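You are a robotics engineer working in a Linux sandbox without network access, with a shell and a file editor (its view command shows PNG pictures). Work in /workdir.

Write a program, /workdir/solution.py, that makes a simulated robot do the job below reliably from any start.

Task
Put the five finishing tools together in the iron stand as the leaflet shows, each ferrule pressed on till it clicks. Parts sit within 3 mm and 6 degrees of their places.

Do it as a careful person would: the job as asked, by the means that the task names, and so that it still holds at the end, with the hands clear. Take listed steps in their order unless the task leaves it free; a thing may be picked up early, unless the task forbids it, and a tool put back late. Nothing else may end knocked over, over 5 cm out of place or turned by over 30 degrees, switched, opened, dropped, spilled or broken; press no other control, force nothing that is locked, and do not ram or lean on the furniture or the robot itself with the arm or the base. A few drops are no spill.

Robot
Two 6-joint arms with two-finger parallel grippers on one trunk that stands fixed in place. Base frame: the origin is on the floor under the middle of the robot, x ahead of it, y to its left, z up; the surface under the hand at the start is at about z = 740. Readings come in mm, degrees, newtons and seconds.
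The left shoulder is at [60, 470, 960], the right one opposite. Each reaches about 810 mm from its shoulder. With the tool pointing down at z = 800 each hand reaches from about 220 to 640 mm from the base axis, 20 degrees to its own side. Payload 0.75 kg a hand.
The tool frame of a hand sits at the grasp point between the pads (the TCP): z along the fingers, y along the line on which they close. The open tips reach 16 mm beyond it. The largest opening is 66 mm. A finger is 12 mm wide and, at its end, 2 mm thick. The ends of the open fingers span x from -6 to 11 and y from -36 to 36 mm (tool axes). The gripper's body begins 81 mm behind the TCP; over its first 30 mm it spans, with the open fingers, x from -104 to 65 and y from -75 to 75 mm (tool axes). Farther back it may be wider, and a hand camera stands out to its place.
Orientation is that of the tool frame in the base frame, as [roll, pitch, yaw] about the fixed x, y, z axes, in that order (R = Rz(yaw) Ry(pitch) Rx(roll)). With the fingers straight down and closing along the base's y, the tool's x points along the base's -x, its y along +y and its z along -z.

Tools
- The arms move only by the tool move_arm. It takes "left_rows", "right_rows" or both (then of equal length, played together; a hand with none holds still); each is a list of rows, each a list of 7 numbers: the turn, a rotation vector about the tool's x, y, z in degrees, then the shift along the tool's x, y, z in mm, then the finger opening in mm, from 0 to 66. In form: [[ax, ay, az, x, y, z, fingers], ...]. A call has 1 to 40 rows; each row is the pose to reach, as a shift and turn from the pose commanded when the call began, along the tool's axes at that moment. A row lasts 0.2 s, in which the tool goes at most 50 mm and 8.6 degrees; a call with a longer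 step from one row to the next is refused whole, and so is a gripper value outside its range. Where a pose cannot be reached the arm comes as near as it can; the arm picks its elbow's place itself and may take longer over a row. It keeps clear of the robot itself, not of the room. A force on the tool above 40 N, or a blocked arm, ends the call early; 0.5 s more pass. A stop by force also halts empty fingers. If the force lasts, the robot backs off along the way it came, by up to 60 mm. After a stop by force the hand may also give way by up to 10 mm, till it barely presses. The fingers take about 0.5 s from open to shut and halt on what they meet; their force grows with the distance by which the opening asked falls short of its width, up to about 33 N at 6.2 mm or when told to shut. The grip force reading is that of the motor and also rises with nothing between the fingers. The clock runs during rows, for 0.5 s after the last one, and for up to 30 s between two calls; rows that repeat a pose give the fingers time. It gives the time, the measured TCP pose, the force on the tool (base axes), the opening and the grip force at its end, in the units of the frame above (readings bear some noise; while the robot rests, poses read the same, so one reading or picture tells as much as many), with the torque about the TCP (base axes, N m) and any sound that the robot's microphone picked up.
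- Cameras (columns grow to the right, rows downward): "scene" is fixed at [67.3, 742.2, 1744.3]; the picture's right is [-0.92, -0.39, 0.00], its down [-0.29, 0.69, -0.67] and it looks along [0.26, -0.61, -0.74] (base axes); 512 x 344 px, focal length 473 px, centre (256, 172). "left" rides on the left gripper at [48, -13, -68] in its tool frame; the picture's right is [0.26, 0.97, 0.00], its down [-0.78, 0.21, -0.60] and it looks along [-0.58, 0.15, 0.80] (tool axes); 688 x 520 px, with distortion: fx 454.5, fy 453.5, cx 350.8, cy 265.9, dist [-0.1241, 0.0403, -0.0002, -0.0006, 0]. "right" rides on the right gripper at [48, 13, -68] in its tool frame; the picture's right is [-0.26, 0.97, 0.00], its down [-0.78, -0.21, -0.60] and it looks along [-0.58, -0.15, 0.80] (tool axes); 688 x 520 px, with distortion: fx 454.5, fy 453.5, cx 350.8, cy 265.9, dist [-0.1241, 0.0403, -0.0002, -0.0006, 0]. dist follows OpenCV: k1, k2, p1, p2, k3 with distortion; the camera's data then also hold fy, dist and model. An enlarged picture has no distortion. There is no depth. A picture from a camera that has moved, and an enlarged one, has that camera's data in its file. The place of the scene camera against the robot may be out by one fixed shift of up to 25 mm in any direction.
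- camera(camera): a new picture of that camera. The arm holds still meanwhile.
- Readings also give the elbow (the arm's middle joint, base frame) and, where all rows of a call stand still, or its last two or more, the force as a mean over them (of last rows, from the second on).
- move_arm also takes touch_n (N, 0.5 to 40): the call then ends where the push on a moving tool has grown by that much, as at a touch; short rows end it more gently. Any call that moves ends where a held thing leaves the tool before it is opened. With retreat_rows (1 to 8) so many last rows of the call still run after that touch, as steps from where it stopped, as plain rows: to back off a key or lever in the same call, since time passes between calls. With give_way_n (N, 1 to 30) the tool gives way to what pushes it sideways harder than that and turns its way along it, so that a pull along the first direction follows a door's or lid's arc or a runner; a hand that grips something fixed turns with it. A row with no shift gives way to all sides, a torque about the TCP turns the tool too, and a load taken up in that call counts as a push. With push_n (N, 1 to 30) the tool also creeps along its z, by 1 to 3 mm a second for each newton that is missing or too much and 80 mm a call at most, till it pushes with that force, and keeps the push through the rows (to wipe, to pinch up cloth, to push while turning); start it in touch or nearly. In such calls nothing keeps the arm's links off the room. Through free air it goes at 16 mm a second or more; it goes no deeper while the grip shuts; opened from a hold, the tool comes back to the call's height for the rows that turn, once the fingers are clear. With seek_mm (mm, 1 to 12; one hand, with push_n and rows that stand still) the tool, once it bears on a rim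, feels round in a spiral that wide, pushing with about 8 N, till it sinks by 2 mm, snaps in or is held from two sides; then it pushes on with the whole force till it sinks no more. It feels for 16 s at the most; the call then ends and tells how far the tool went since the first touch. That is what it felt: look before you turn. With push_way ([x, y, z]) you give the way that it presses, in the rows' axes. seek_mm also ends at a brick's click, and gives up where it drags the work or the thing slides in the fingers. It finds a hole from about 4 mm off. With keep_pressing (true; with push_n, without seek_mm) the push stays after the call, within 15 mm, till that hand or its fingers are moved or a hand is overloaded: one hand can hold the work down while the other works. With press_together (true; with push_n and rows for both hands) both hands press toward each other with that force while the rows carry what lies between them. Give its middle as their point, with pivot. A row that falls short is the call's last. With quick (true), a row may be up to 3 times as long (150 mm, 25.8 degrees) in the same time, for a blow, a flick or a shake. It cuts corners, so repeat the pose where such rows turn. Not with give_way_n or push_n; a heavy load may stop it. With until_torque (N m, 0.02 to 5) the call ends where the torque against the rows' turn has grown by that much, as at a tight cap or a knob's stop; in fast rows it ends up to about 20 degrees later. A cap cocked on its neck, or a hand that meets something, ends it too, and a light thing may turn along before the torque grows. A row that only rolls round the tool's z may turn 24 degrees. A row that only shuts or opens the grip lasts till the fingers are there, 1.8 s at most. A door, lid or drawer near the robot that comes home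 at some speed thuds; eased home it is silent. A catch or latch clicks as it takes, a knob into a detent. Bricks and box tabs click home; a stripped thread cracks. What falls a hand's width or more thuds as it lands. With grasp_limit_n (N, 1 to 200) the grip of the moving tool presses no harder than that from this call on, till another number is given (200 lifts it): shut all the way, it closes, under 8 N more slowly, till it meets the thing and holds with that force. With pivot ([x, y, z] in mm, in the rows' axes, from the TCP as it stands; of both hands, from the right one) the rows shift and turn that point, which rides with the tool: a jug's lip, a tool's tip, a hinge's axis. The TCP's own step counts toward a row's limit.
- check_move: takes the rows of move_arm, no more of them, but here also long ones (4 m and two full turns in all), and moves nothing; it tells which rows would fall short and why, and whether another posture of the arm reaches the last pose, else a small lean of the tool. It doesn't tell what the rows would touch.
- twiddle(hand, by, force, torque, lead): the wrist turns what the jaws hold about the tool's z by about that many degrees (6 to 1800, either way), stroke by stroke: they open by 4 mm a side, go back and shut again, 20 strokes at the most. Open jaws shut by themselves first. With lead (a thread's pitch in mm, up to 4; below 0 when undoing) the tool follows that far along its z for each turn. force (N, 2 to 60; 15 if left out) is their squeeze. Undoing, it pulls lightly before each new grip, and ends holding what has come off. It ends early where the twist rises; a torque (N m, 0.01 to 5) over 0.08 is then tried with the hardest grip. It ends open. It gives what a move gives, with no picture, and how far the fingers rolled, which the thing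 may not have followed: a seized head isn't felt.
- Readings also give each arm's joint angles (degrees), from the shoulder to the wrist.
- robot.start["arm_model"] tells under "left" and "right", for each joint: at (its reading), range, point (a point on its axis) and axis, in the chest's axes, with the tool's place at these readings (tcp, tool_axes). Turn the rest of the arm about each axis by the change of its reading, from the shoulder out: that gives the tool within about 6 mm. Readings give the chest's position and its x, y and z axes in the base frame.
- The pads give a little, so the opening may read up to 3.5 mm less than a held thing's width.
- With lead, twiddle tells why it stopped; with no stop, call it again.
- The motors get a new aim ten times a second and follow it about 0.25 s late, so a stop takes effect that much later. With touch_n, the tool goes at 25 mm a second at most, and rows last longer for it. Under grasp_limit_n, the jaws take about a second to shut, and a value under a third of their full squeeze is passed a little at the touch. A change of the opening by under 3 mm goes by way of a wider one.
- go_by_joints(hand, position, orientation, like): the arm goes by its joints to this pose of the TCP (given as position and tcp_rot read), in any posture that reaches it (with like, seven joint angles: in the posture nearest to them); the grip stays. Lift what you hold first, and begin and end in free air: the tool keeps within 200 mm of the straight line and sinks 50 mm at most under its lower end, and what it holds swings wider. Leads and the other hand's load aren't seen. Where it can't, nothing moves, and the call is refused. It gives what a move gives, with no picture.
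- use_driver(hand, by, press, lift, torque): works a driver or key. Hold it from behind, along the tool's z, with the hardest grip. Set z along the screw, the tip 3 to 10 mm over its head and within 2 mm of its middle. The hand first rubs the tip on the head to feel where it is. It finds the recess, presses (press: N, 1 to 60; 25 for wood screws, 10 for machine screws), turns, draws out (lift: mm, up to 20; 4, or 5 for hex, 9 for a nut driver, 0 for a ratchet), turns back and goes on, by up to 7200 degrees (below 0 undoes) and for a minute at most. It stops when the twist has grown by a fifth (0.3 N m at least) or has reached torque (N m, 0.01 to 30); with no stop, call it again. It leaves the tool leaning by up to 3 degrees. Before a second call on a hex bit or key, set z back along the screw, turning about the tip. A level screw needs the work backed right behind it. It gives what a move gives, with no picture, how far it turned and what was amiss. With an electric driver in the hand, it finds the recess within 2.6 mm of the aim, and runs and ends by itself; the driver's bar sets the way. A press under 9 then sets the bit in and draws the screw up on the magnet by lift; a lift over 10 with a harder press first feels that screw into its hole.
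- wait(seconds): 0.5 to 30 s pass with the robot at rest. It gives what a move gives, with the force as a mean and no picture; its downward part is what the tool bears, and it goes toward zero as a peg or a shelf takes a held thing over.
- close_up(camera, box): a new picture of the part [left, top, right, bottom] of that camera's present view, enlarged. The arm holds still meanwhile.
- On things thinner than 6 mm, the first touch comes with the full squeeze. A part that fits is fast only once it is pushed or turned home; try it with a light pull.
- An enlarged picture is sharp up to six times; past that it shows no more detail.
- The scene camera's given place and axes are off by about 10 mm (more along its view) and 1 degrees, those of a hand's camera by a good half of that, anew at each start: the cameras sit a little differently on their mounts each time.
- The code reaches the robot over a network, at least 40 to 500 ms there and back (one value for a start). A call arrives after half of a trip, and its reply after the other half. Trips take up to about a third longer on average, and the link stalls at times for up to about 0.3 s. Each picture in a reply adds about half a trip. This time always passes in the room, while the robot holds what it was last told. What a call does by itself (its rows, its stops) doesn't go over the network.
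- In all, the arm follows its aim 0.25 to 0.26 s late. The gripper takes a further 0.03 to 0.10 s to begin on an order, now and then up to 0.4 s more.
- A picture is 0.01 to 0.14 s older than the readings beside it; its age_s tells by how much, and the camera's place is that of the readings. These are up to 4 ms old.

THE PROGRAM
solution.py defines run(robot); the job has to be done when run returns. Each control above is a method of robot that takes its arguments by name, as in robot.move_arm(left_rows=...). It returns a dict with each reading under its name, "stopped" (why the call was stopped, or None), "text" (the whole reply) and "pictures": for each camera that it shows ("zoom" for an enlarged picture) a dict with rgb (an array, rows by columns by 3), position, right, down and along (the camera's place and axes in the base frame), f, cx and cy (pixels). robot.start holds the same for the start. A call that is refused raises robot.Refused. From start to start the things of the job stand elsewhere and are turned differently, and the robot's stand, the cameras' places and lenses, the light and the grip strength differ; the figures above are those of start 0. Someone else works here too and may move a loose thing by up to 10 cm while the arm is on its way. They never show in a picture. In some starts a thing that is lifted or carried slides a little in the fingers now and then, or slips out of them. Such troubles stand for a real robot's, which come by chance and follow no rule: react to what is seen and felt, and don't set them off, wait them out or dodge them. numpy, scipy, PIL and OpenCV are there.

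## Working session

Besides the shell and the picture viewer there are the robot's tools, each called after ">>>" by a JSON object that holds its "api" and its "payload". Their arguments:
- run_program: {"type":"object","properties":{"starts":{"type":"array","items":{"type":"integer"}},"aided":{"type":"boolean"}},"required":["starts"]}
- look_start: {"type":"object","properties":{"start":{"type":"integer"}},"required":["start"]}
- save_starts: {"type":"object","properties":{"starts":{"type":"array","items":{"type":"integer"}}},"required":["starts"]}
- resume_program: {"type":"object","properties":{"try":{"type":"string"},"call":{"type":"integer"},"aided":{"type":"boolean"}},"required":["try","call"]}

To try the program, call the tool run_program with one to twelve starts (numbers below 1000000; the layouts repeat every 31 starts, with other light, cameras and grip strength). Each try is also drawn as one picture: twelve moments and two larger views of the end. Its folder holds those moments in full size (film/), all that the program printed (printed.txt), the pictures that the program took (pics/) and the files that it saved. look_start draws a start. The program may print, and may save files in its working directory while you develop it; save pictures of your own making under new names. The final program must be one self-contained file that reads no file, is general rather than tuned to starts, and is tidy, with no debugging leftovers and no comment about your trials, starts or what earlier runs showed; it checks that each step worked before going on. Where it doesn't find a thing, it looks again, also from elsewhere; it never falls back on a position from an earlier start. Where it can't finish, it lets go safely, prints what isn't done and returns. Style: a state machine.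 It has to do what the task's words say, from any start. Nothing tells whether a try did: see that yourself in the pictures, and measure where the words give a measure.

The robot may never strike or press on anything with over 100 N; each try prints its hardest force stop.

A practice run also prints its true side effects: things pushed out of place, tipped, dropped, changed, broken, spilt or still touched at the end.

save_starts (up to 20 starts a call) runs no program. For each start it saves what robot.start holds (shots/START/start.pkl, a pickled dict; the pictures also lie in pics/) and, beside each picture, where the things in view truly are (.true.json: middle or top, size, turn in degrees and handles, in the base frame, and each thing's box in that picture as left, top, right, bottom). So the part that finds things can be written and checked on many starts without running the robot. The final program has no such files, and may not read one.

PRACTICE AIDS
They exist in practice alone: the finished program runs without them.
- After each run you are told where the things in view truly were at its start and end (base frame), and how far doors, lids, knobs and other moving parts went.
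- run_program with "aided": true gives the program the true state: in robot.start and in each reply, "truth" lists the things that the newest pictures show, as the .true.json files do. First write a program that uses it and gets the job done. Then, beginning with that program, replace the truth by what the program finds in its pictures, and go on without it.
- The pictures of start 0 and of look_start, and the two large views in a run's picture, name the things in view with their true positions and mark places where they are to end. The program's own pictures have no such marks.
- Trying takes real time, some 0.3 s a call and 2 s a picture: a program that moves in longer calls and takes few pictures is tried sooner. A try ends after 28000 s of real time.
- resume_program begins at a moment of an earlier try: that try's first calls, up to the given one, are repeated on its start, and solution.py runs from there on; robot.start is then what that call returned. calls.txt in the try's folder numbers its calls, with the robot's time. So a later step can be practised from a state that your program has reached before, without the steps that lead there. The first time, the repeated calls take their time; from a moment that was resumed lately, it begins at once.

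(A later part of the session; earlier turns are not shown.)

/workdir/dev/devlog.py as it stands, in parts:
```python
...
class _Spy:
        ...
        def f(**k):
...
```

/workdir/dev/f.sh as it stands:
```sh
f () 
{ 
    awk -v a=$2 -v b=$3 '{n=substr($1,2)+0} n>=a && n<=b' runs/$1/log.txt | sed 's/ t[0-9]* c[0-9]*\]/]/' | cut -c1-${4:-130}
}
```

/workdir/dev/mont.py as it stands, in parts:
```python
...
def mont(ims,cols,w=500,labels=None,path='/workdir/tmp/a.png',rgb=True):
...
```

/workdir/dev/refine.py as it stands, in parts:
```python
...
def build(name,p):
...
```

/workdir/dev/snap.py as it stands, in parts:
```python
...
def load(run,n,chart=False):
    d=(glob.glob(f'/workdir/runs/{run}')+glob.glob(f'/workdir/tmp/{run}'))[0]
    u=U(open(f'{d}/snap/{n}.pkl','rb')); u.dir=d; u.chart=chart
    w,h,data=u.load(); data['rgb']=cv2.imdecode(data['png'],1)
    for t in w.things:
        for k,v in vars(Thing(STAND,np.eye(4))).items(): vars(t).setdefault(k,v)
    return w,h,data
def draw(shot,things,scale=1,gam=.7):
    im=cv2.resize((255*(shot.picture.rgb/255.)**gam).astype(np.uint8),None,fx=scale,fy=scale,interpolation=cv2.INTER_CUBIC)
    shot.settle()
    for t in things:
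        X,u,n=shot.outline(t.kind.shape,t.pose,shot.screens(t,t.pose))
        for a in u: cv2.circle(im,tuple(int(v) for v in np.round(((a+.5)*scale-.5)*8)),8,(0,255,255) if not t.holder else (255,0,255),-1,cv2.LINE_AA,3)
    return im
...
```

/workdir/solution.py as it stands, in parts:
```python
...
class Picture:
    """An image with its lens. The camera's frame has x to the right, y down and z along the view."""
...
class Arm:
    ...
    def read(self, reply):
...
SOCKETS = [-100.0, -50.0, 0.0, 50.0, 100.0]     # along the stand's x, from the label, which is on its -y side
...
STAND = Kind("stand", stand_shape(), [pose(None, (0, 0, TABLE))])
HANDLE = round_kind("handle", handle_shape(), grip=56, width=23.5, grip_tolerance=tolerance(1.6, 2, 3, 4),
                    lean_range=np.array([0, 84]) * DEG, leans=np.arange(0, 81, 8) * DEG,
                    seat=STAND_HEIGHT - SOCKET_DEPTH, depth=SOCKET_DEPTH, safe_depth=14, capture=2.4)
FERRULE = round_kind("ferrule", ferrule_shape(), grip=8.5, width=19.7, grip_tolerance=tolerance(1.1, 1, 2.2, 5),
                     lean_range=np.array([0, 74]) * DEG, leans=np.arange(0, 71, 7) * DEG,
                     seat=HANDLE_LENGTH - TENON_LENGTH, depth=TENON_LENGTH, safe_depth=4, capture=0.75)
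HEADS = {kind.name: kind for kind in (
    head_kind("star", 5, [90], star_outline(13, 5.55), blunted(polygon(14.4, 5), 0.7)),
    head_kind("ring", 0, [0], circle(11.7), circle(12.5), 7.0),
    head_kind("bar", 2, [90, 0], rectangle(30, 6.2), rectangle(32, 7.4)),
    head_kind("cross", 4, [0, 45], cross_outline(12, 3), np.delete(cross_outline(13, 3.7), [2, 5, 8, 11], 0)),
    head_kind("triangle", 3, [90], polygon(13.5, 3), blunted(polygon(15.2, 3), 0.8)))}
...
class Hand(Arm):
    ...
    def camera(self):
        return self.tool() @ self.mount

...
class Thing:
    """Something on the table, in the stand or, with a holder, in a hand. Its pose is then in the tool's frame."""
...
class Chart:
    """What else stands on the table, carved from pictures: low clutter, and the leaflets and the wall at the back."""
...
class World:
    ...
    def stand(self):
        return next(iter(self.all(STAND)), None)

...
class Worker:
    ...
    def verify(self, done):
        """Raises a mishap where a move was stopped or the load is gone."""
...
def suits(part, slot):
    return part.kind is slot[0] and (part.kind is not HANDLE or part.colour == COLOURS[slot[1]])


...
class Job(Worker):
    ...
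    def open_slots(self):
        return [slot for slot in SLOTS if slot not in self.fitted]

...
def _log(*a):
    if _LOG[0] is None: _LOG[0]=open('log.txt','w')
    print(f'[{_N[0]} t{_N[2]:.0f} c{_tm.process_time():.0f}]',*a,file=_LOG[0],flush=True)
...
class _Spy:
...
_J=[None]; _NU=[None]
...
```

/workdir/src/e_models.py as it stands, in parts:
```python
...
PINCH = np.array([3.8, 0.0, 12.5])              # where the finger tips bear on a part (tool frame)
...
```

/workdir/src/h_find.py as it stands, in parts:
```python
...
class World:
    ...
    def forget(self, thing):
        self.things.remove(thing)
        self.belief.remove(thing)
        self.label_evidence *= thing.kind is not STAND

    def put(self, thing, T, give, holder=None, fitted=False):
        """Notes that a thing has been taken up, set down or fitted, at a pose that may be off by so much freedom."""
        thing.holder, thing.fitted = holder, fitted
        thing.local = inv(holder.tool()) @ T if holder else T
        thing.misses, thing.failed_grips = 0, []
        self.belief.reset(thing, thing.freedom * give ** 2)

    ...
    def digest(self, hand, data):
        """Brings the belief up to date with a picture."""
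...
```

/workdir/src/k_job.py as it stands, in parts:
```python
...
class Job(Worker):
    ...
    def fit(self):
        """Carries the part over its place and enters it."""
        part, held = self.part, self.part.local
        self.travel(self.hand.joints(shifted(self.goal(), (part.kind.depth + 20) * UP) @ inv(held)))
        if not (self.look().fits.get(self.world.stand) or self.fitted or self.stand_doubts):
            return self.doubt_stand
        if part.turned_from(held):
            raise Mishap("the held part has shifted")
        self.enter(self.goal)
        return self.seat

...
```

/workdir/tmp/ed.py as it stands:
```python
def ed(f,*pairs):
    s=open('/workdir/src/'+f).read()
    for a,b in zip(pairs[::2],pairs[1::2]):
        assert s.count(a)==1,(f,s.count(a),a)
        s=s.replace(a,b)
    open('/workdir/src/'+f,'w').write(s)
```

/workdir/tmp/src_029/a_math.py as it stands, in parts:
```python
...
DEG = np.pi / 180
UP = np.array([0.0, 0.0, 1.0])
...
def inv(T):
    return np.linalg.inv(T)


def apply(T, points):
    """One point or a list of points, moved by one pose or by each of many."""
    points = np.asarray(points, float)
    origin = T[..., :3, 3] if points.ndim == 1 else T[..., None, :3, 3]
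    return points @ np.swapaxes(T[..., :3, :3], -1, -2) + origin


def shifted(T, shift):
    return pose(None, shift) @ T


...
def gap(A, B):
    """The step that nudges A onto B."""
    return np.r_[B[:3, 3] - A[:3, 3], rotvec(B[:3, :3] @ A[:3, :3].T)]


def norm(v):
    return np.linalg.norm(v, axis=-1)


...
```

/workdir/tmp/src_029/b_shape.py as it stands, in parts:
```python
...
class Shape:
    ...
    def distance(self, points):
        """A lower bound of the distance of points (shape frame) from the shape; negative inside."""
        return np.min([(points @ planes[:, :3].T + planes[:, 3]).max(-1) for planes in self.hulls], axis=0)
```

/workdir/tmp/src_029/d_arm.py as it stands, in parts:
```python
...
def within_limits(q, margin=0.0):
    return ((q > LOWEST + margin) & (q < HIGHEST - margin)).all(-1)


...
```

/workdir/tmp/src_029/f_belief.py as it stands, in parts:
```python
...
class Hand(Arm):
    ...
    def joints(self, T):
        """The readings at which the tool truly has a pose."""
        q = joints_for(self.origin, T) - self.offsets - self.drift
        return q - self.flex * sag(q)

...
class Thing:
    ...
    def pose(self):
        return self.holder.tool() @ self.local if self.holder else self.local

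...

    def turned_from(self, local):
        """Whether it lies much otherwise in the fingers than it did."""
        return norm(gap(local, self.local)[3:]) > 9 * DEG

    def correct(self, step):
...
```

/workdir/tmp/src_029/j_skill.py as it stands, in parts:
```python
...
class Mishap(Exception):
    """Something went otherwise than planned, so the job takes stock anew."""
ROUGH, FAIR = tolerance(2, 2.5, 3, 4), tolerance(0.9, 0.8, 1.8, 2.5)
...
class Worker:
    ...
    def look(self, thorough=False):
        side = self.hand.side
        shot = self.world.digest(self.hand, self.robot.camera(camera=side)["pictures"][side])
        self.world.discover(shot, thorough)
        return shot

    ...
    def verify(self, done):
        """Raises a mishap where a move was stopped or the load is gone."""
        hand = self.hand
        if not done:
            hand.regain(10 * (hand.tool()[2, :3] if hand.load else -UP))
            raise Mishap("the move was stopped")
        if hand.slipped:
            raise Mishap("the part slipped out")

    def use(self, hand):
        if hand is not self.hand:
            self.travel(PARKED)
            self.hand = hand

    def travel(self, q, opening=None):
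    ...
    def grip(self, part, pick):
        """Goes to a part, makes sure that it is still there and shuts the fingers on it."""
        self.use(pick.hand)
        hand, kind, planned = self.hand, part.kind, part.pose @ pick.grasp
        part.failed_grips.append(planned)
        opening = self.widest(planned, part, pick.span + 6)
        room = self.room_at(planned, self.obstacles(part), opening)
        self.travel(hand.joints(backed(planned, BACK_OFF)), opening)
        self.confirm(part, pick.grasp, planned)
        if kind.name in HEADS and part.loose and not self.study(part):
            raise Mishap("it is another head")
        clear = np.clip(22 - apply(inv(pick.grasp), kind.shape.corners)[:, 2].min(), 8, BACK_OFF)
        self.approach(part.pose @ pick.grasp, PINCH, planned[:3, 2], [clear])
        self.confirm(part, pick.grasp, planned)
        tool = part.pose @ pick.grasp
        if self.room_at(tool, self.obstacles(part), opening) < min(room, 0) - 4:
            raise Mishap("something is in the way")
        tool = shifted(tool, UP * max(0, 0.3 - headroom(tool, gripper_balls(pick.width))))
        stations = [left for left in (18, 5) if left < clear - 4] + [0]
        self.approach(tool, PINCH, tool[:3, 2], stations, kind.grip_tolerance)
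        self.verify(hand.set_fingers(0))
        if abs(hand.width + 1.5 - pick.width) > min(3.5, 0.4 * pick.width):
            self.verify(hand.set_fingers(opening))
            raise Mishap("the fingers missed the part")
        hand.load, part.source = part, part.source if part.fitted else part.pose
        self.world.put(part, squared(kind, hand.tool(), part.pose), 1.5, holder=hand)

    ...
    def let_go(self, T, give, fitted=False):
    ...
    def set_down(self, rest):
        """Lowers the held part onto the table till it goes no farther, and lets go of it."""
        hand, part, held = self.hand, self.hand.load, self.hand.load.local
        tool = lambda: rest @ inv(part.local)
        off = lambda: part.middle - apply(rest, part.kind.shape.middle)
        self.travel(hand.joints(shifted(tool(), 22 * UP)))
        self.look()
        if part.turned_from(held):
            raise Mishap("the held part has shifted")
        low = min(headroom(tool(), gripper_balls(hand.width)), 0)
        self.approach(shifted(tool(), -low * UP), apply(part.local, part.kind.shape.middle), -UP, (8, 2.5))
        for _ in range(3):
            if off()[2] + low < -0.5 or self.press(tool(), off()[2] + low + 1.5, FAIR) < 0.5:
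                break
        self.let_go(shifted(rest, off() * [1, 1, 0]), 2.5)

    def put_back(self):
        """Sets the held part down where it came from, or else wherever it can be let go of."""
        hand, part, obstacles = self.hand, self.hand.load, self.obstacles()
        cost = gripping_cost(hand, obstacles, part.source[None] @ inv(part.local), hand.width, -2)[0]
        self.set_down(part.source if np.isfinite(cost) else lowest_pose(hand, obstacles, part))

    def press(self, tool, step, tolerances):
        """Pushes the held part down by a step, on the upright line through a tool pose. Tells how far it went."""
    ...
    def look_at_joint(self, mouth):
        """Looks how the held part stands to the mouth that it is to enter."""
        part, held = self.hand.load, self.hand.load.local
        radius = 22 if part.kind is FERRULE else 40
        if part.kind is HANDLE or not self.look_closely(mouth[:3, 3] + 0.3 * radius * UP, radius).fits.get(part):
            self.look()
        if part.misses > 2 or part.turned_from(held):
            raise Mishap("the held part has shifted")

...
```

```bash
cd /workdir; python dev/snap.py 031_start157 111 112 113 114 116 117; grep -n "grip_width\|width" runs/031_start157/calls.txt | head -3; sed -n '483,496p' runs/031_start157/calls.txt | cut -c1-200; OMP_NUM_THREADS=1 python - <<'EOF'
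import sys
sys.path.insert(0,'/workdir/dev')
from snap import *
for n in (111,112,113,114,115,116,117,120): 
    w,h,d=load('031_start157',n); print(n,h.width)
EOF
sed -n 60,95p src/f_belief.py; sed -n 75,200p src/h_find.py
```

```text
483 848.6 s move_arm
484 849.6 s move_arm
485 850.9 s move_arm
486 852.7 s move_arm
487 854.8 s move_arm
488 855.0 s close_up
489 857.0 s camera
490 865.6 s move_arm
491 865.8 s camera
492 870.0 s move_arm
493 871.0 s move_arm
494 871.9 s move_arm
495 873.8 s move_arm
496 876.0 s move_arm
111 30.6
112 4.9
113 4.9
114 4.9
115 4.5
116 4.5
117 4.5
120 4.8
            for member in self.members:
                member.correct(step[member.block])
        self.P -= gain @ H @ self.P
        self.P = (self.P + self.P.T) / 2


class Hand(Arm):
    """An arm with the errors of its readings: joint offsets, local drift, flex, its base and its camera's mount."""

    DRIFT = np.array([0.03, 0.04, 0.05, 0.08, 0.08, 0.08]) * DEG
    DOUBT = np.r_[np.array([1, 1, 1, 3, 3, 3.5]) * DEG, DRIFT, [0.25] * 6, 5, 5, 1.5, 0.6 * DEG, 0.6 * DEG, 0,
                  [6] * 3, [0.6 * DEG] * 3]

    def __init__(self, robot, side, belief):
        super().__init__(robot, side)
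        self.belief = belief
        self.offsets, self.drift, self.flex = np.zeros((3, 6))
        self.origin = self.base
        self.lens = Picture(robot.start["pictures"][side])
        self.mount = inv(links(self.base, self.q)[-1]) @ self.lens.given
        self.seen_at = self.q
        self.table_tint = None      # as its camera shows it
        self.finger_views = 0
        self.load = None
        belief.add(self, np.diag(self.DOUBT ** 2))

    @property
    def slipped(self):
        return bool(self.load) and self.width < 1.8

    def correct(self, step):
        self.offsets, self.drift = self.offsets + step[:6], self.drift + step[6:12]
        self.flex = self.flex + step[12:18]
        self.origin, self.mount = nudged(self.origin, step[18:24]), nudged(self.mount, step[24:])

    def frames(self, q):
                             pinned=True, instead=instead) for thing in things)


def find_stand(shot):
    holes = rings(shot, STAND_HEIGHT - 1, [12.4], ~explained(shot, 2), 0.4)
    pairs = [(a, b) for a, b in itertools.combinations(holes, 2) if abs(norm(b - a) - 50) < 5]
    poses = [pose(rz(heading(b - a)), (*a[:2], TABLE)) @ pose(None, (-x, 0, 0))
             for a, b in pairs[:3] for x in SOCKETS[:-1]]
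    fit = try_poses(shot, STAND, poses, 3, 3)
    if fit and fit.agreement > 0.6 and fit.shown > 0.55 and fit.shares["dark"] > 0.6:
        beyond = apply(fit.pose, [(x, y, STAND_HEIGHT) for x in (-150, 150) for y in (-15, 0, 15)])
        ends = [end[shot.in_view(end) & ~shot.hidden(end, [shot.fingers])] for end in (beyond[:3], beyond[3:])]
        rims = apply(fit.pose, [(x, 0, STAND_HEIGHT) for x in (-120, 120)])
        if any(len(end) > 1 and shot.shares(shot.pixels(end))["dark"] == 0 and shot.in_view(rim)
               and shot.shares(shot.pixels(rim[None]))["dark"] for end, rim in zip(ends, rims)):
            yield fit


def lacquers(fit):
    return {colour: fit.shares[colour] * (0.5 if colour == "white" else 1) for colour in COLOURS}


def find_standing_handles(shot):
    wood = cv2.dilate((shot.painted("wood") & ~explained(shot, 2)).view(np.uint8), np.ones((7, 7))).view(bool)
    for top in rings(shot, HANDLE_LENGTH, [7.5, 3.4], wood, 0.3) if wood.any() else ():
        fit = try_poses(shot, HANDLE, [pose(None, (*top[:2], TABLE))], 1.5)
        if fit and fit.agreement > 0.58 and fit.whole > 0.5 and max(lacquers(fit).values()) > 0.13:
            yield fit


def steel(fit):
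    return sum(fit.shares[name] for name in ("white", "table", "dark", "other")) > 0.85 and fit.shares["white"] > 0.12


def on_bare_table(shot, fit, share):
    """Whether the table shows round so much of a fit."""
    around = apply(fit.pose, fit.kind.shape.middle) + level(circle(fit.kind.shape.radius + 4), 0)
    around = around[shot.in_view(around) & ~shot.hidden(around, shot.poses)]
    return shot.shares(shot.pixels(around))["table"] > share


def find_standing_ferrules(shot):
    for top in rings(shot, 13.5, [9.85, 7.7], ~explained(shot, 2), 0.27):
        fit = try_poses(shot, FERRULE, [pose(None, (*top[:2], TABLE))], 1.5)
        if fit and fit.agreement > 0.55 and fit.whole > 0.7 and steel(fit) and on_bare_table(shot, fit, 0.4):
            yield fit


def placed(shot, pixels, rests, shape, step):
    """Each of some rests, turned every so many degrees and set where a patch of the picture shows."""
    turned = [spin(2, turn) @ rest for rest in rests for turn in np.arange(0, 360, step) * DEG]
    spots = [shot.on_level((pixels.min(0) + pixels.max(0) + 2 * pixels.mean(0)) / 4, apply(T, shape.middle)[2] - TABLE)
             for T in turned]
    return [shifted(T, (*spot[:2], 0)) for T, spot in zip(turned, spots)]


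def find_heads(shot, kinds, leaning):
    masks = shot.painted("yellow", "wood"), shot.painted("yellow"), shot.brass
    for pixels in (patch for mask in masks for patch in blobs(shot, mask & ~explained(shot, 2), 170, 1700)):
        around = cv2.convexHull(pixels)[:, 0] * 1.3 - 0.3 * pixels.mean(0)
        if shot.shares(around)["table"] < 0.2 or shot.shares(pixels)["yellow"] < 0.15:
            continue
        fits = [try_poses(shot, kind, placed(shot, pixels, kind.rests, kind.shape, 15), 3, 1 + (kind.fold == 0))
                for kind in kinds]
        if leaning and max((fit.agreement for fit in fits if fit), default=0) < 0.6:
            for kind in leaning:
                rolls = np.arange(0, 360 / kind.fold, 30) * DEG if kind.fold else [0]
                tilts = np.arange(30, 131, 20) * DEG
                rests = [resting(kind.shape, ry(tilt) @ rz(roll)) for tilt in tilts for roll in rolls]
                fits.append(try_poses(shot, kind, placed(shot, pixels, rests, kind.shape, 20), 6, 4))
        fit = best_fit(fits)
        if fit and fit.agreement > 0.55 and fit.whole > 0.7 and fit.shares["yellow"] + fit.shares["wood"] > 0.5:
            if shot.misfit(fit.kind.shape, fit.pose) < 0.14:
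                yield fit


def best_guise(shot, head, kind):
    """How a head looks most like one of a kind: in one of that kind's rests or, less likely, in any other roll."""
    T, doubt = head.pose, relative_doubt(shot.hand, head) + spread(1.2, 4)
    rolls = sorted([T, *Thing(kind, T).rolled()[1::2]], key=lambda roll: -shot.roughly(kind.shape, roll))
    fits = [(shot.fit(Thing(kind, roll), doubt, instead=head), False) for roll in rolls[:2 - head.loose]]
    for rest in spin(2, heading(T[:3, 2])) @ kind.rests[:-1] if head.loose else ():
        if abs(rest[2, 2] - T[2, 2]) < 0.3:
            shank = apply(rest, 30 * UP)
            rest = shifted(rest, shot.on_level(shot.pixels(apply(T, 30 * UP)), shank[2] - TABLE) - shank)
            fits.append((try_poses(shot, kind, [nearest_alike(kind, rest, T)], 1, instead=head), True))
    guises = [SimpleNamespace(fit=fit, at_rest=at_rest,
                              likeness=fit.agreement - 2 * shot.misfit(kind.shape, fit.pose, head) + 0.1 * at_rest)
              for fit, at_rest in fits if fit]
    return max(guises, key=lambda guise: guise.likeness, default=None)


def find_lying_handles(shot, colours):
    for colour in colours:
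        for pixels in blobs(shot, shot.painted(colour, "wood") & ~explained(shot, 2), 700, 3500):
            fit = try_poses(shot, HANDLE, placed(shot, pixels, HANDLE.rests[1:], HANDLE.shape, 8), 3)
            if fit and fit.agreement > 0.6 and fit.whole > 0.6 and fit.shares[colour] > 0.4:
                yield fit


def find_lying_ferrules(shot):
    for pixels in blobs(shot, shot.painted("white", "dark", "other") & ~explained(shot, 2), 50, 700):
        fit = try_poses(shot, FERRULE, placed(shot, pixels, FERRULE.rests[1:], FERRULE.shape, 20)[:9], 3, 3)
        if fit and fit.agreement > 0.55 and fit.whole > 0.7 and steel(fit) and on_bare_table(shot, fit, 0.5):
            yield fit


def base_line(paper, x, y):
    """How far ahead the leaflets' common base line is at each y: the line that most of their front lies on."""
    front, along = x[paper.argmax(0)][paper.any(0)], y[paper.any(0)]
    support, start, slope = max((np.exp(-((front - start - slope * along) / 4) ** 2).sum(), start, slope)
                                for slope in np.arange(-0.3, 0.31, 0.005) for start in range(530, 760, 2))
    return start + slope * y - 4 if support > 70 else y * 0 + BACK


class Chart:
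    """What else stands on the table, carved from pictures: low clutter, and the leaflets and the wall at the back."""

    def __init__(self, shots=()):
        self.clutter = np.full(MAP_SIZE, 101, np.uint8)
        paper = np.broadcast_to(np.arange(MAP_SIZE[0])[:, None] + MAP_CORNER[0] > BACK, MAP_SIZE)
        if shots:
            self.clutter, paper = self.carve(shots)
        self.clutter[:int(PLATFORM - MAP_CORNER[0])] = 101
        self.wall = signed_distance(paper)
        self.bulky = opened(self.clutter > 0, 19)
```

View /workdir/tmp/a.png

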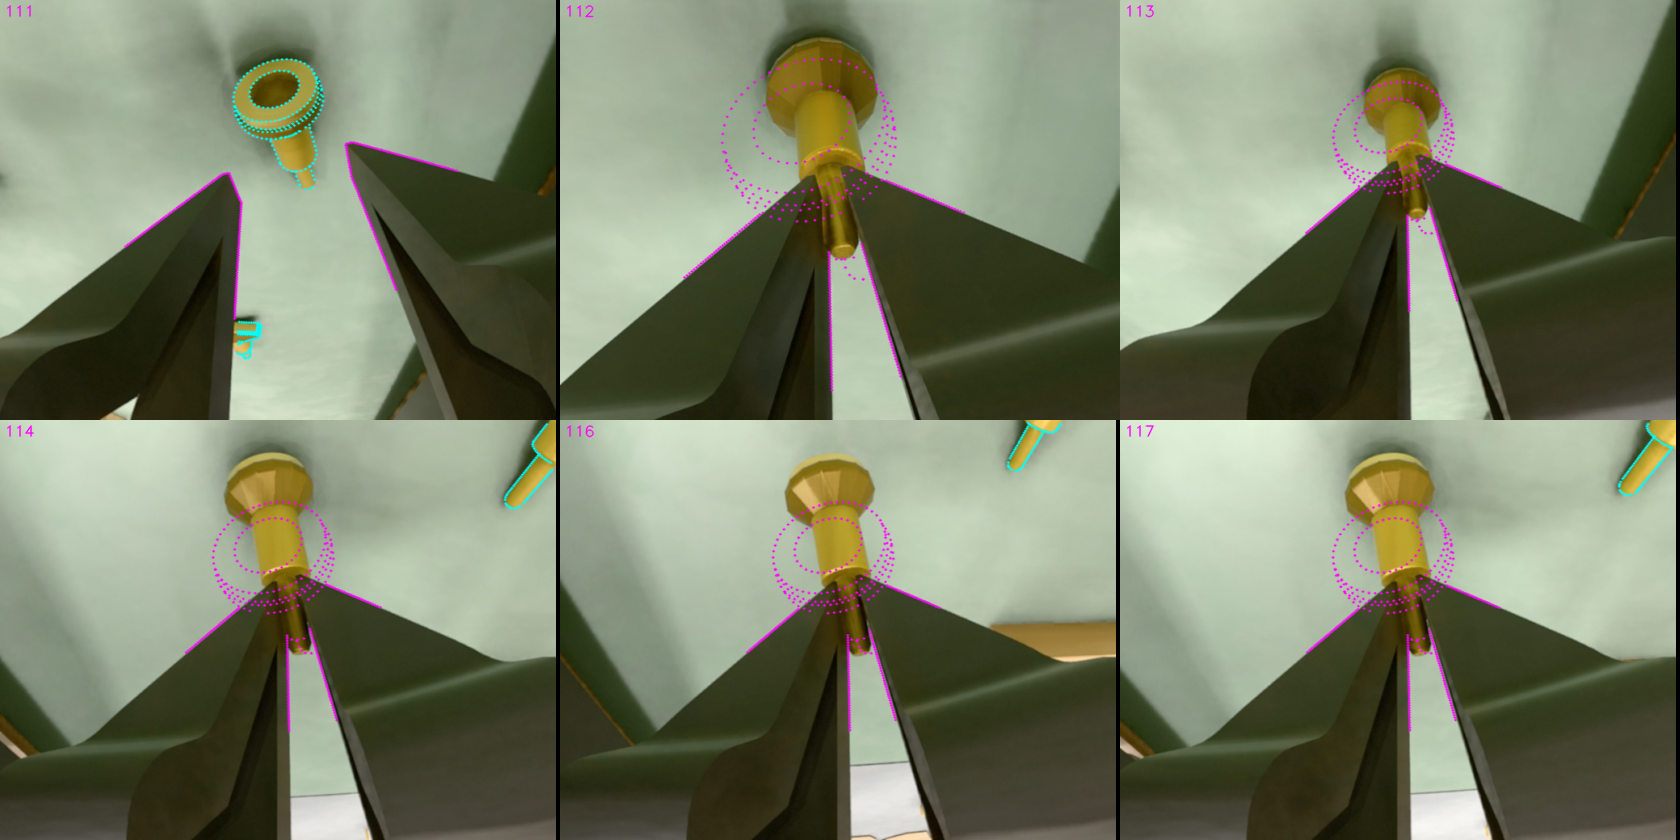

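```bash
cd /workdir; cp -r src tmp/src_031; cat > tmp/e1.py <<'EOF'
import sys; sys.path.insert(0,'tmp')
from ed import ed
ed('f_belief.py', """        self.load = None
        belief.add""", """        self.load = None
        self.hold = 0.0             # the opening at which the load is known to be held
        belief.add""",
'''    def turned_from(self, local):
        """Whether it lies much otherwise in the fingers than it did."""
        return norm(gap(local, self.local)[3:]) > 9 * DEG
''', '''    def caught(self):
        """Its pose after sliding along its axis to where it is as narrow as the fingers now are."""
        pad = np.array([(self.holder.width / 2 + 1.2, 0, apply(inv(self.local), PINCH)[2] + z) for z in (-4, 4)])
        free = [slide for slide in range(-40, 41) if self.kind.shape.distance(pad + slide * UP).min() > 0]
        return self.pose @ pose(None, -min(free, key=abs, default=0) * UP)

    def shifted_from(self, local):
        """Whether it lies much otherwise in the fingers than it did."""
        return norm(gap(local, self.local)[3:]) > 9 * DEG or norm(apply(inv(local) - inv(self.local), PINCH)) > 7
''')
ed('j_skill.py', '''        """Raises a mishap where a move was stopped or the load is gone."""''', '''        """Raises a mishap where a move was stopped, or the load is gone or is held by a narrower end."""''',
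'''            raise Mishap("the part slipped out")
''', '''            raise Mishap("the part slipped out")
        if hand.load and hand.width < hand.hold - 3:
            hand.hold = hand.width
            self.world.put(hand.load, hand.load.caught(), 2, holder=hand)
            raise Mishap("the part has slid")
''',
"        hand.load, part.source = part, part.source if part.fitted else part.pose\n",
"        hand.load, hand.hold, part.source = part, hand.width, part.source if part.fitted else part.pose\n",
'''        hand, part, held = self.hand, self.hand.load, self.hand.load.local
        tool = lambda: rest @ inv(part.local)
        off = lambda: part.middle - apply(rest, part.kind.shape.middle)
        self.travel(hand.joints(shifted(tool(), 22 * UP)))
        self.look()
        if part.turned_from(held):
''', '''        hand, part, held = self.hand, self.hand.load, self.hand.load.local
        tool = lambda: rest @ inv(part.local)
        off = lambda: part.middle - apply(rest, part.kind.shape.middle)
        if part.misses > 1 or part.troubles > 3:
            return self.feel_down(tool())
        self.travel(hand.joints(shifted(tool(), 22 * UP)))
        self.look()
        if part.misses > 1 or part.shifted_from(held):
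''',
'''    def put_back(self):
''', '''    def feel_down(self, tool):
        """Lowers a part that may hang otherwise than believed till the hand stalls, and leaves it to be found anew."""
        hand, part = self.hand, self.hand.load
        above = hand.joints(np.array([shifted(tool, height * UP) for height in (60, 35, 22)]))
        self.travel(above[within_limits(above).argmax()])
        stalls = 0
        for _ in range(20):
            left = (hand.tool() - tool)[2, 3]
            if left > 0.5 and stalls < 2:
                stalls = stalls + 1 if self.press(tool, min(left + 1.5, 6), FAIR) < 1 else 0
        self.let_go(part.pose, 5)
        self.world.forget(part)

    def put_back(self):
''',
"part.misses > 2 or part.turned_from(held)", "part.misses > 2 or part.shifted_from(held)")
ed('k_job.py', "part.turned_from(held)", "part.shifted_from(held)")
EOF
python tmp/e1.py; grep -n turned_from -r src dev/*.py; sed -n 1,87p src/b_shape.py | grep -n "def distance" -A8; cat dev/lib.py; cat build.py
cat > tmp/t3.py <<'EOF'
import sys,time
sys.path.insert(0,'/workdir/dev')
from snap import *
ims=[]
for n in (112,113,114,117):
    w,h,d=load('031_start157',n); p=h.load
    w.put(p,p.caught(),2,holder=h); print('pinch',apply(inv(p.local),PINCH))
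    t=time.time(); sh=w.digest(h,d); f=sh.fits.get(p); print(n,f and f.agreement,p.misses,apply(inv(p.local),PINCH),np.arccos(-inv(p.local)[2,2])/DEG,time.time()-t)
    ims.append(draw(sh,[p]))
mont(ims,4,440,list('abcd'))
EOF
OMP_NUM_THREADS=1 python tmp/t3.py
```

```text
85:    def distance(self, points):
86-        """A lower bound of the distance of points (shape frame) from the shape; negative inside."""
87-        return np.min([(points @ planes[:, :3].T + planes[:, 3]).max(-1) for planes in self.hulls], axis=0)
import glob,pickle,sys
for _f in sorted(glob.glob(__import__('os').environ.get('SRC','/workdir/src')+'/*.py')):
    exec(compile(open(_f).read(),_f,'exec'))
np.set_printoptions(precision=2,suppress=True,linewidth=200,sign=' ',floatmode='fixed')
DOWN=spin(1,np.pi)
def toolpose(side,p,tilt,az=0,roll=0):
    d=np.array(p)-SHOULDERS[side]
    return spin(2,heading(d)+az*DEG,p)@spin(1,np.pi-tilt*DEG)@spin(2,roll*DEG)
# python build.py [dev]: concatenates src/*.py into solution.py; dev adds the logger
import glob,sys
text='\n\n'.join(open(f).read() for f in sorted(glob.glob('/workdir/src/*.py')))
if 'dev' in sys.argv: text+='\n\n'+open('/workdir/dev/devlog.py').read()
open('/workdir/solution.py','w').write(text)
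pinch [-0.17 -0.00 15.05]
112 None 1 [-0.17 -0.00 15.05] 64.48308021479482 1.326509952545166
pinch [-0.17 -0.00 15.05]
113 0.5696911316099665 0 [-1.37  0.13 10.34] 166.3298968894249 1.075411081314087
pinch [-0.17 -0.00 15.05]
114 0.6560885986850264 0 [-0.38 -0.02 13.59] 141.91968744545235 1.0961005687713623
pinch [-0.17 -0.00 15.05]
117 0.6430209718657158 0 [-0.20  0.04 13.89] 141.91071344362203 1.099482774734497
```

View /workdir/tmp/a.png

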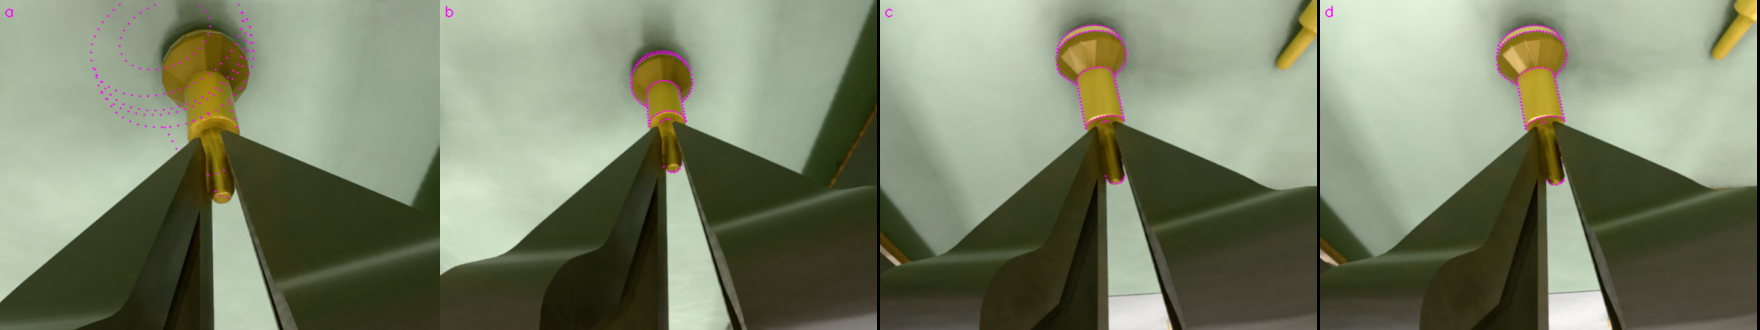

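```bash
cd /workdir; cat > dev/resume.py <<'EOF'
# ---- development resume harness: tmp/RESUME holds "RUN SNAP STATE [python]" ----
class _U2(_pk.Unpickler):
    def persistent_load(s,p):
        if p[0]=='kind': return {'stand':STAND,'handle':HANDLE,'ferrule':FERRULE,**HEADS}[p[1]]
        if p[0]=='class': return globals()[p[1]]
        if p[0]=='chart':
            z=np.load(s.dir+'/chart.npz'); old=Chart.carve; Chart.carve=staticmethod(lambda _:(z['clutter'],z['wall']<=0)); c=Chart([1]); Chart.carve=staticmethod(old); return c
def run(robot):
    name,n,state,*code=open('/workdir/tmp/RESUME').read().split(None,3)
    d='/workdir/runs/'+name; u=_U2(open(f'{d}/snap/{n}.pkl','rb')); u.dir=d; w,h,_=u.load()
    spy=_Spy(robot)
    for t in w.things:
        for k,v in vars(Thing(STAND,np.eye(4))).items(): vars(t).setdefault(k,v)
    for hand in w.hands:
        hand.robot=spy; hand.lens=Picture(robot.camera(camera=hand.side)['pictures'][hand.side]); vars(hand).setdefault('hold',hand.width)
    old=globals()['World']; globals()['World']=lambda r:w; j=_J[0]=Job(spy); globals()['World']=old
    j.hand,j.part,j.shots=h,h.load,[None]
    for t in w.things:
        if t.fitted: j.fitted[t.kind,int(np.argmin([abs(apply(inv(w.stand.pose),t.pose[:3,3])[0]-x) for x in SOCKETS]))]=t
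    if h.load: j.slot=next(s for s in j.open_slots() if suits(h.load,s))
    j.reachable=set(w.things)
    exec(''.join(code),globals(),dict(j=j,w=w,h=h))
    def begin():
        j.verify(True); return getattr(j,state)
    j.begin=begin
    try: j.run()
    except _Out: _log('CAPPED')
    except Exception: _log('CRASH',_tb.format_exc())
    _log('END',f'real {(_now()-_T0[0])/60:.0f} min')
EOF
python - <<'EOF'
s=open('/workdir/build.py').read()
if 'resume' not in s:
    s=s.replace("open('/workdir/solution.py','w')","if 'resume' in sys.argv: text+='\\n\\n'+open('/workdir/dev/resume.py').read()\nopen('/workdir/solution.py','w')")
    open('/workdir/build.py','w').write(s)
EOF
echo "031_start157 112 weigh_up h.hold=11.2" > tmp/RESUME; python build.py dev resume; python -c "import ast;ast.parse(open('solution.py').read())"
. dev/f.sh; f 031_start156 362 392 150; echo; f 031_start156 600 640 150
```

```text
[365] CHECK 
[366]  pic97 wide l stan:0.86/0.0 gree^:0.81/0.1 yell^:0.72/0.2 star:0.80/0.0 cros:0.64/0.0 ring:0.60/0.2 ferr^:0.92/0.0 ferr^:0.97/0.6 ferr:0.80/0.0
[367]  pic98 zoom l stan:0.91/0.0 gree^:0.83/0.2 red^:0.77/1.8 yell^:0.65/0.2 star:0.86/0.0 ferr^:0.90/0.0 ferr^:0.95/0.3
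[367]   fault the yellow tool's ferrule None [ 0.1 -0.3  0.2] tilt 0.0
[367] CHOOSE 
[367] PICK ferrule[573.4 106.6 746.7] left cost 4.2 w20 lean 12f cant 1 slot
[371]  pic99 wide l stan:0.71/0.1 blue^:0.85/1.2 ferr:0.75/1.0
[374]  pic100 wide l blue^:0.85/0.1 ferr:0.84/0.1
[380] MISHAP steer the hand is held up
[380] RECOVER 
[384]  pic101 wide l stan:0.61/0.0 blue^:0.84/0.2 ferr:0.75/0.1
[384] CHOOSE 
[384] PICK ferrule[ 356.3 -234.5  746.7] right cost 1.3 w20 lean 32f cant 0 slot
[387]  pic102 wide r ferr:0.69/0.0
[389]  pic103 wide r ferr:0.67/0.0
[391]   steer 0.5 1 [-0.2 -0.5 -0.2  0.7  0.1 -0.4]

[602]  pic148 wide l bar:0.69/2.0
[603]  pic149 zoom l bar:0.62/0.1
[603]   ident bar [350.9 -76.4 749.7] 4 | -1.1 -4.8 13.5 -0.7 -4.9
[606]  pic150 wide l bar:0.71/0.0
[610]   steer 0.9 2 [ 0.9 -0.5 -0.5  0.2 -0.0  0.2]
[612]   width 11.6
[614] MISHAP pick_up the part slipped out
[614] RECOVER 
[614]   forget bar [350.9 -75.6 783.4]
[615] STOPPED stopped in row 1 (left hand): the held thing left the tool; the commanded pose is now the measured one
[617] MISHAP recover the move was stopped
[617] RECOVER 
[623]  pic151 wide l 
[623] CHOOSE 
[623] SEARCH ["the green tool's bar"]
[625]  pic152 wide l stan:0.91/0.1 red^:0.88/0.3 tria:0.79/0.4 star^:0.69/0.1 cros:0.72/0.3 ring^:0.69/0.1 ferr^:0.70/0.0
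[625]   new bar [336.3 -90.6 751.2] tilt 90
[626]   forget bar [340.4 -97.1 751.7]
[626]  pic153 zoom l bar:x1
[628]  pic154 wide l stan:0.89/0.1 gree^:0.77/0.1 whit^:0.81/0.1 yell^:0.86/0.2 blue^:0.70/0.1 cros:0.75/0.1 ring^:0.68/0.0 ferr^:0.79/0.0 ferr^:0.93/
[628]   new bar [341.3 -96.1 746.5] tilt 90
[630]  pic155 wide l tria:0.80/0.0 cros:0.73/0.0 bar:0.80/1.4
[631]  pic156 zoom l bar:0.74/0.2
[631]   ident bar [342.5 -99.7 746.3] 1 | 1.0 0.4 4.8 0.7 1.3
[631] CHOOSE 
[631] PICK bar[342.5 -99.7 746.3] left cost 3.5 w13 lean 65f cant 0 slot
[633]  pic157 wide l tria:0.71/0.1 bar:0.75/0.3
[634]  pic158 zoom l bar:0.69/0.1
[634]   ident bar [342.6 -99.8 746.1] 2 | 1.5 0.9 9.1 1.3 1.7
[636]  pic159 wide l bar:0.70/0.1
[640]   steer 0.8 2 [ 0.3 -0.9 -0.6  0.2  0.3 -0.1]
```

>>> {"api": "resume_program", "payload": {"try": "031_start157", "call": 487}}

```text
start 157: the program ran to its end; ended at 1200 s after 216 calls; force stops 0; side effects: none; picture: runs/032_start157/film.png
truly, at the start (base frame, mm): iron tool stand middle [514.0, 38.0, 757.0], turned -91.0 degrees; red handle middle [449.0, 114.0, 785.0], turned -64.0 degrees; star head middle [606.0, -228.0, 749.0], turned -5.0 degrees; yellow handle middle [578.0, 224.0, 785.0], turned -41.0 degrees; ring head middle [257.0, -13.0, 748.0], turned 12.0 degrees; green handle middle [448.0, 230.0, 785.0], turned -108.0 degrees; bar head middle [569.0, -128.0, 746.0], turned -97.0 degrees; blue handle middle [429.0, 168.0, 785.0], turned -84.0 degrees; cross head middle [376.0, -31.0, 748.0], turned 176.0 degrees; white handle middle [415.0, 65.0, 785.0], turned 73.0 degrees; triangle head middle [509.0, -228.0, 750.0], turned 61.0 degrees; ferrule middle [339.0, 53.0, 747.0], turned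 -171.0 degrees; ferrule middle [580.0, 107.0, 747.0], turned -154.0 degrees; ferrule middle [377.0, 286.0, 747.0], turned -133.0 degrees; ferrule middle [358.0, -267.0, 747.0], turned -116.0 degrees; ferrule middle [375.0, 118.0, 747.0], turned -133.0 degrees
truly, at the end (base frame, mm): iron tool stand middle [514.0, 38.0, 757.0], turned -91.0 degrees; red handle middle [516.0, 138.0, 795.0], turned -58.0 degrees; star head middle [515.0, 137.0, 845.0], turned 124.0 degrees; yellow handle middle [515.0, 89.0, 795.0], turned -147.0 degrees; ring head middle [516.0, 89.0, 845.0], turned 129.0 degrees; green handle middle [514.0, 38.0, 795.0], turned -134.0 degrees; bar head middle [513.0, 38.0, 845.0], turned 88.0 degrees; blue handle middle [513.0, -11.0, 795.0], turned 47.0 degrees; cross head middle [513.0, -12.0, 845.0], turned 89.0 degrees; white handle middle [511.0, -61.0, 795.0], turned 55.0 degrees; triangle head middle [510.0, -64.0, 845.0], turned 148.0 degrees; ferrule middle [513.0, -11.0, 833.0], turned 166.0 degrees; ferrule middle [516.0, 138.0, 833.0], turned -164.0 degrees; ferrule middle [514.0, 38.0, 833.0], turned 107.0 degrees; ferrule middle [511.0, -61.0, 833.0], turned -34.0 degrees; ferrule middle [515.0, 89.0, 833.0], turned -142.0 degrees
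```

```bash
cd /workdir; . dev/f.sh; f 032_start157 0 95 150 | grep -v "steer"
```

```text
[0] RECOVER 
[1] STOPPED stopped in row 1 (right hand): the held thing left the tool; the commanded pose is now the measured one
[3] MISHAP recover the move was stopped
[3] RECOVER 
[3]   forget ring [259.6 -28.4 786.8]
[9]  pic1 wide r stan:0.84/0.3 bar:0.67/0.1 cros:0.79/0.4
[9] CHOOSE 
[9] SEARCH ["the yellow tool's ring"]
[11]  pic2 wide r stan:0.97/0.3 cros:0.78/0.0
[11]   new ring [257.7  -4.9 748.0] tilt 77
[12]  pic3 zoom r cros:0.82/0.0
[12]   ident cross [380.0 -28.1 748.0] 3 | 10.2 10.5 6.9 16.1 4.4
[13]  pic4 zoom r ring:0.69/0.2
[13]   ident ring [257.8   1.5 747.5] 1 | 2.5 4.8 1.4 3.1 2.4
[13] CHOOSE 
[13] PICK ring[257.8   1.5 747.5] right cost 2.6 w13 lean 62f cant 0 slot
[15]  pic5 wide r bar:0.66/0.0 ring:0.72/0.2
[16]  pic6 zoom r ring:0.73/0.1
[16]   ident ring [257.7   1.5 747.9] 2 | 3.3 9.8 0.4 5.1 1.9
[19]  pic7 wide r bar:0.71/0.0 ring:0.77/0.1
[25]   width 11.5
[27] WEIGH_UP 
[28]  pic8 zoom r ring*:0.73/0.6
[28]   ident ring [259.3   1.0 782.9] 3 | 4.0 14.2 -2.2 6.3 0.2
[28]   turn cost 4.5 lean 60f cant 0 pinch at [-0.0 -0.1 27.5]
[28] FIT the yellow tool's ring
[30]  pic9 wide r yell^:0.72/0.1 star^:0.70/0.2 ring*:0.75/0.6 ferr^:0.95/0.0
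[33]  pic10 zoom r yell^:0.82/0.1 star^:0.71/0.2 ring*:0.72/0.2 ferr^:0.77/0.2 ferr^:0.96/0.0
[37]   dip [0.2 1.3 0.5]
[38]   press 3.5 went 4.9 [-0.4 -0.4  4.4 -0.5 -0.4 -0.6] F [ 6.2 12.2 -4.6]
[38] SEAT depth 4.4
[39]   press 5.0 went 4.0 [ -1.5   1.3 -11.6   0.1  -0.5  -0.4] F [-4.4 -8.6  2.3]
[40]   press 5.0 went 1.9 [-0.2 -1.3 -9.7  0.0 -0.6 -1.1] F [-0.5 -0.3  2.8]
[41]   press 5.0 went 0.0 [-0.9 -1.6 -9.6 -0.0 -0.1 -1.2] F [1.6 2.9 3.8]
[42]   press 7.0 went 2.3 [-1.4 -0.9 -7.3  0.0 -0.1 -1.1] F [0.5 1.5 3.9]
[43]   press 7.0 went 5.6 [-0.8 -0.2 -1.7  0.2 -0.4 -1.0] F [-3.9 -7.2  3.2]
[44]   press 6.2 went 1.8 [-1.0 -0.6  0.1  0.1 -0.3 -1.0] F [ -6.2 -11.6   5.8]
[45]   press 4.5 went -0.1 [-1.3 -0.9  0.0 -0.1 -0.2 -1.0] F [-2.1 -3.9  4.1]
[46] RELEASE depth 20.2
[51] CHECK 
[52]  pic11 wide r stan:0.77/0.4 gree^:0.77/0.2 yell^:0.65/0.6 red^:0.73/0.3 star^:0.66/0.3 ring^:0.68/0.7 ferr^:0.80/0.3 ferr^:0.92/0.1 ferr^:0.90/0.
[53]  pic12 zoom r stan:0.76/0.1 gree^:0.72/0.1 yell^:0.66/0.2 red^:0.83/0.5 star^:0.68/0.0 ring^:0.73/0.8 ferr^:0.82/0.1 ferr^:0.81/0.1 ferr^:0.90/0.
[53]   fault the yellow tool's ring None [-1.2  1.3 -0.9] tilt 0.3
[53] CHOOSE 
[53] PICK bar[304.9 150.1 745.9] left cost 3.7 w13 lean 73f cant 0 slot
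[56]  pic13 wide l bar:0.77/0.1
[57]  pic14 zoom l bar:0.68/0.1
[57]   ident bar [304.9 150.1 745.9] 5 | 2.7 -2.0 18.8 4.5 4.4
[60]  pic15 wide l bar:0.73/0.0
[66]   width 11.8
[68] WEIGH_UP 
[69]  pic16 zoom l bar*:0.64/1.4
[69]   ident bar [303.4 148.5 781.8] 6 | 2.1 -7.1 22.6 4.3 4.0
[69]   turn cost inf lean 73f cant -1 pinch at [ 0.0 -0.3 27.0]
[69] RELAY 
[69]   turn cost inf lean 73f cant -1 pinch at [ 0.0 -0.3 27.0]
[69]   set down [335.1 -95.8 746.5]
[71]  pic17 wide l bar*:0.67/0.9 cros:0.88/0.5
[74]   press 4.8 went 3.1 [ 0.0  0.6 -0.3  0.4 -0.2 -0.2] F [-5.0  9.1  5.5]
[75]   press 1.7 went 0.0 [ 0.5  0.6 -0.3  0.4 -0.1  0.2] F [ 2.3 -4.9 -1.7]
[81]  pic18 wide l tria:0.57/2.4 bar:0.71/1.6 cros:0.78/0.2
[81] CHOOSE 
[81] PICK bar[318.9 -76.3 745.7] left cost 3.7 w13 lean 71f cant 0 slot
[83]  pic19 wide l tria:0.73/0.5 bar:0.79/0.6 cros:0.77/0.1
[84]  pic20 zoom l bar:0.70/0.3
[84]   ident bar [319.0 -76.4 746.0] 7 | 2.8 -7.3 27.0 5.0 4.8
[86]  pic21 wide l bar:0.73/0.3 cros:0.83/0.3
[93]   width 11.6
[95] WEIGH_UP 
```

```bash
cd /workdir; echo "031_start157 115 weigh_up h.hold=11.2; h.load.misses=h.load.troubles=0; j.choose=lambda j=j,c=j.choose: None if (HEADS['ring'],1) in j.fitted else c()" > tmp/RESUME
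```

```text
(no output)
```

>>> {"api": "resume_program", "payload": {"try": "031_start157", "call": 496}}

```text
start 157: the program ran to its end; ended at 1481 s after 369 calls; force stops 1, the hardest at 40 N; side effects: head block was pushed out of place; picture: runs/033_start157/film.png
truly, at the start (base frame, mm): iron tool stand middle [514.0, 38.0, 757.0], turned -91.0 degrees; red handle middle [449.0, 114.0, 785.0], turned -64.0 degrees; star head middle [606.0, -228.0, 749.0], turned -5.0 degrees; yellow handle middle [578.0, 224.0, 785.0], turned -41.0 degrees; ring head middle [257.0, -13.0, 748.0], turned 12.0 degrees; green handle middle [448.0, 230.0, 785.0], turned -108.0 degrees; bar head middle [569.0, -128.0, 746.0], turned -97.0 degrees; blue handle middle [429.0, 168.0, 785.0], turned -84.0 degrees; cross head middle [376.0, -31.0, 748.0], turned 176.0 degrees; white handle middle [415.0, 65.0, 785.0], turned 73.0 degrees; triangle head middle [509.0, -228.0, 750.0], turned 61.0 degrees; ferrule middle [339.0, 53.0, 747.0], turned -171.0 degrees; ferrule middle [580.0, 107.0, 747.0], turned -154.0 degrees; ferrule middle [377.0, 286.0, 747.0], turned -133.0 degrees; ferrule middle [358.0, -267.0, 747.0], turned -116.0 degrees; ferrule middle [375.0, 118.0, 747.0], turned -133.0 degrees
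truly, at the end (base frame, mm): iron tool stand middle [514.0, 38.0, 757.0], turned -91.0 degrees; red handle middle [516.0, 138.0, 795.0], turned -58.0 degrees; star head middle [515.0, 137.0, 845.0], turned 124.0 degrees; yellow handle middle [515.0, 88.0, 795.0], turned -147.0 degrees; ring head middle [254.0, -8.0, 748.0], turned 6.0 degrees; green handle middle [514.0, 38.0, 795.0], turned -134.0 degrees; bar head middle [319.0, -92.0, 746.0], turned -162.0 degrees; blue handle middle [513.0, -11.0, 795.0], turned 47.0 degrees; cross head middle [376.0, -31.0, 748.0], turned 176.0 degrees; white handle middle [512.0, -61.0, 795.0], turned 55.0 degrees; triangle head middle [541.0, -306.0, 750.0], turned 102.0 degrees; ferrule middle [513.0, -11.0, 833.0], turned 167.0 degrees; ferrule middle [516.0, 138.0, 833.0], turned -164.0 degrees; ferrule middle [514.0, 38.0, 833.0], turned 107.0 degrees; ferrule middle [512.0, -61.0, 833.0], turned -34.0 degrees; ferrule middle [515.0, 88.0, 833.0], turned -142.0 degrees
truly, parts that move: brown mailer back wall turns from 90 (shut) to 0 (open) degrees: -0 at the start, -0 to -0 on the way, -0 at the end; brown mailer left inner wall turns from 90 (shut) to 0 (open) degrees: -0 at the start, -0 to -0 on the way, -0 at the end; brown mailer left front ear turns from 90 (shut) to 0 (open) degrees: -0 at the start, -0 to -0 on the way, -0 at the end
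Not done: the yellow tool's ring, the green tool's bar, the blue tool's cross, the white tool's triangle
```

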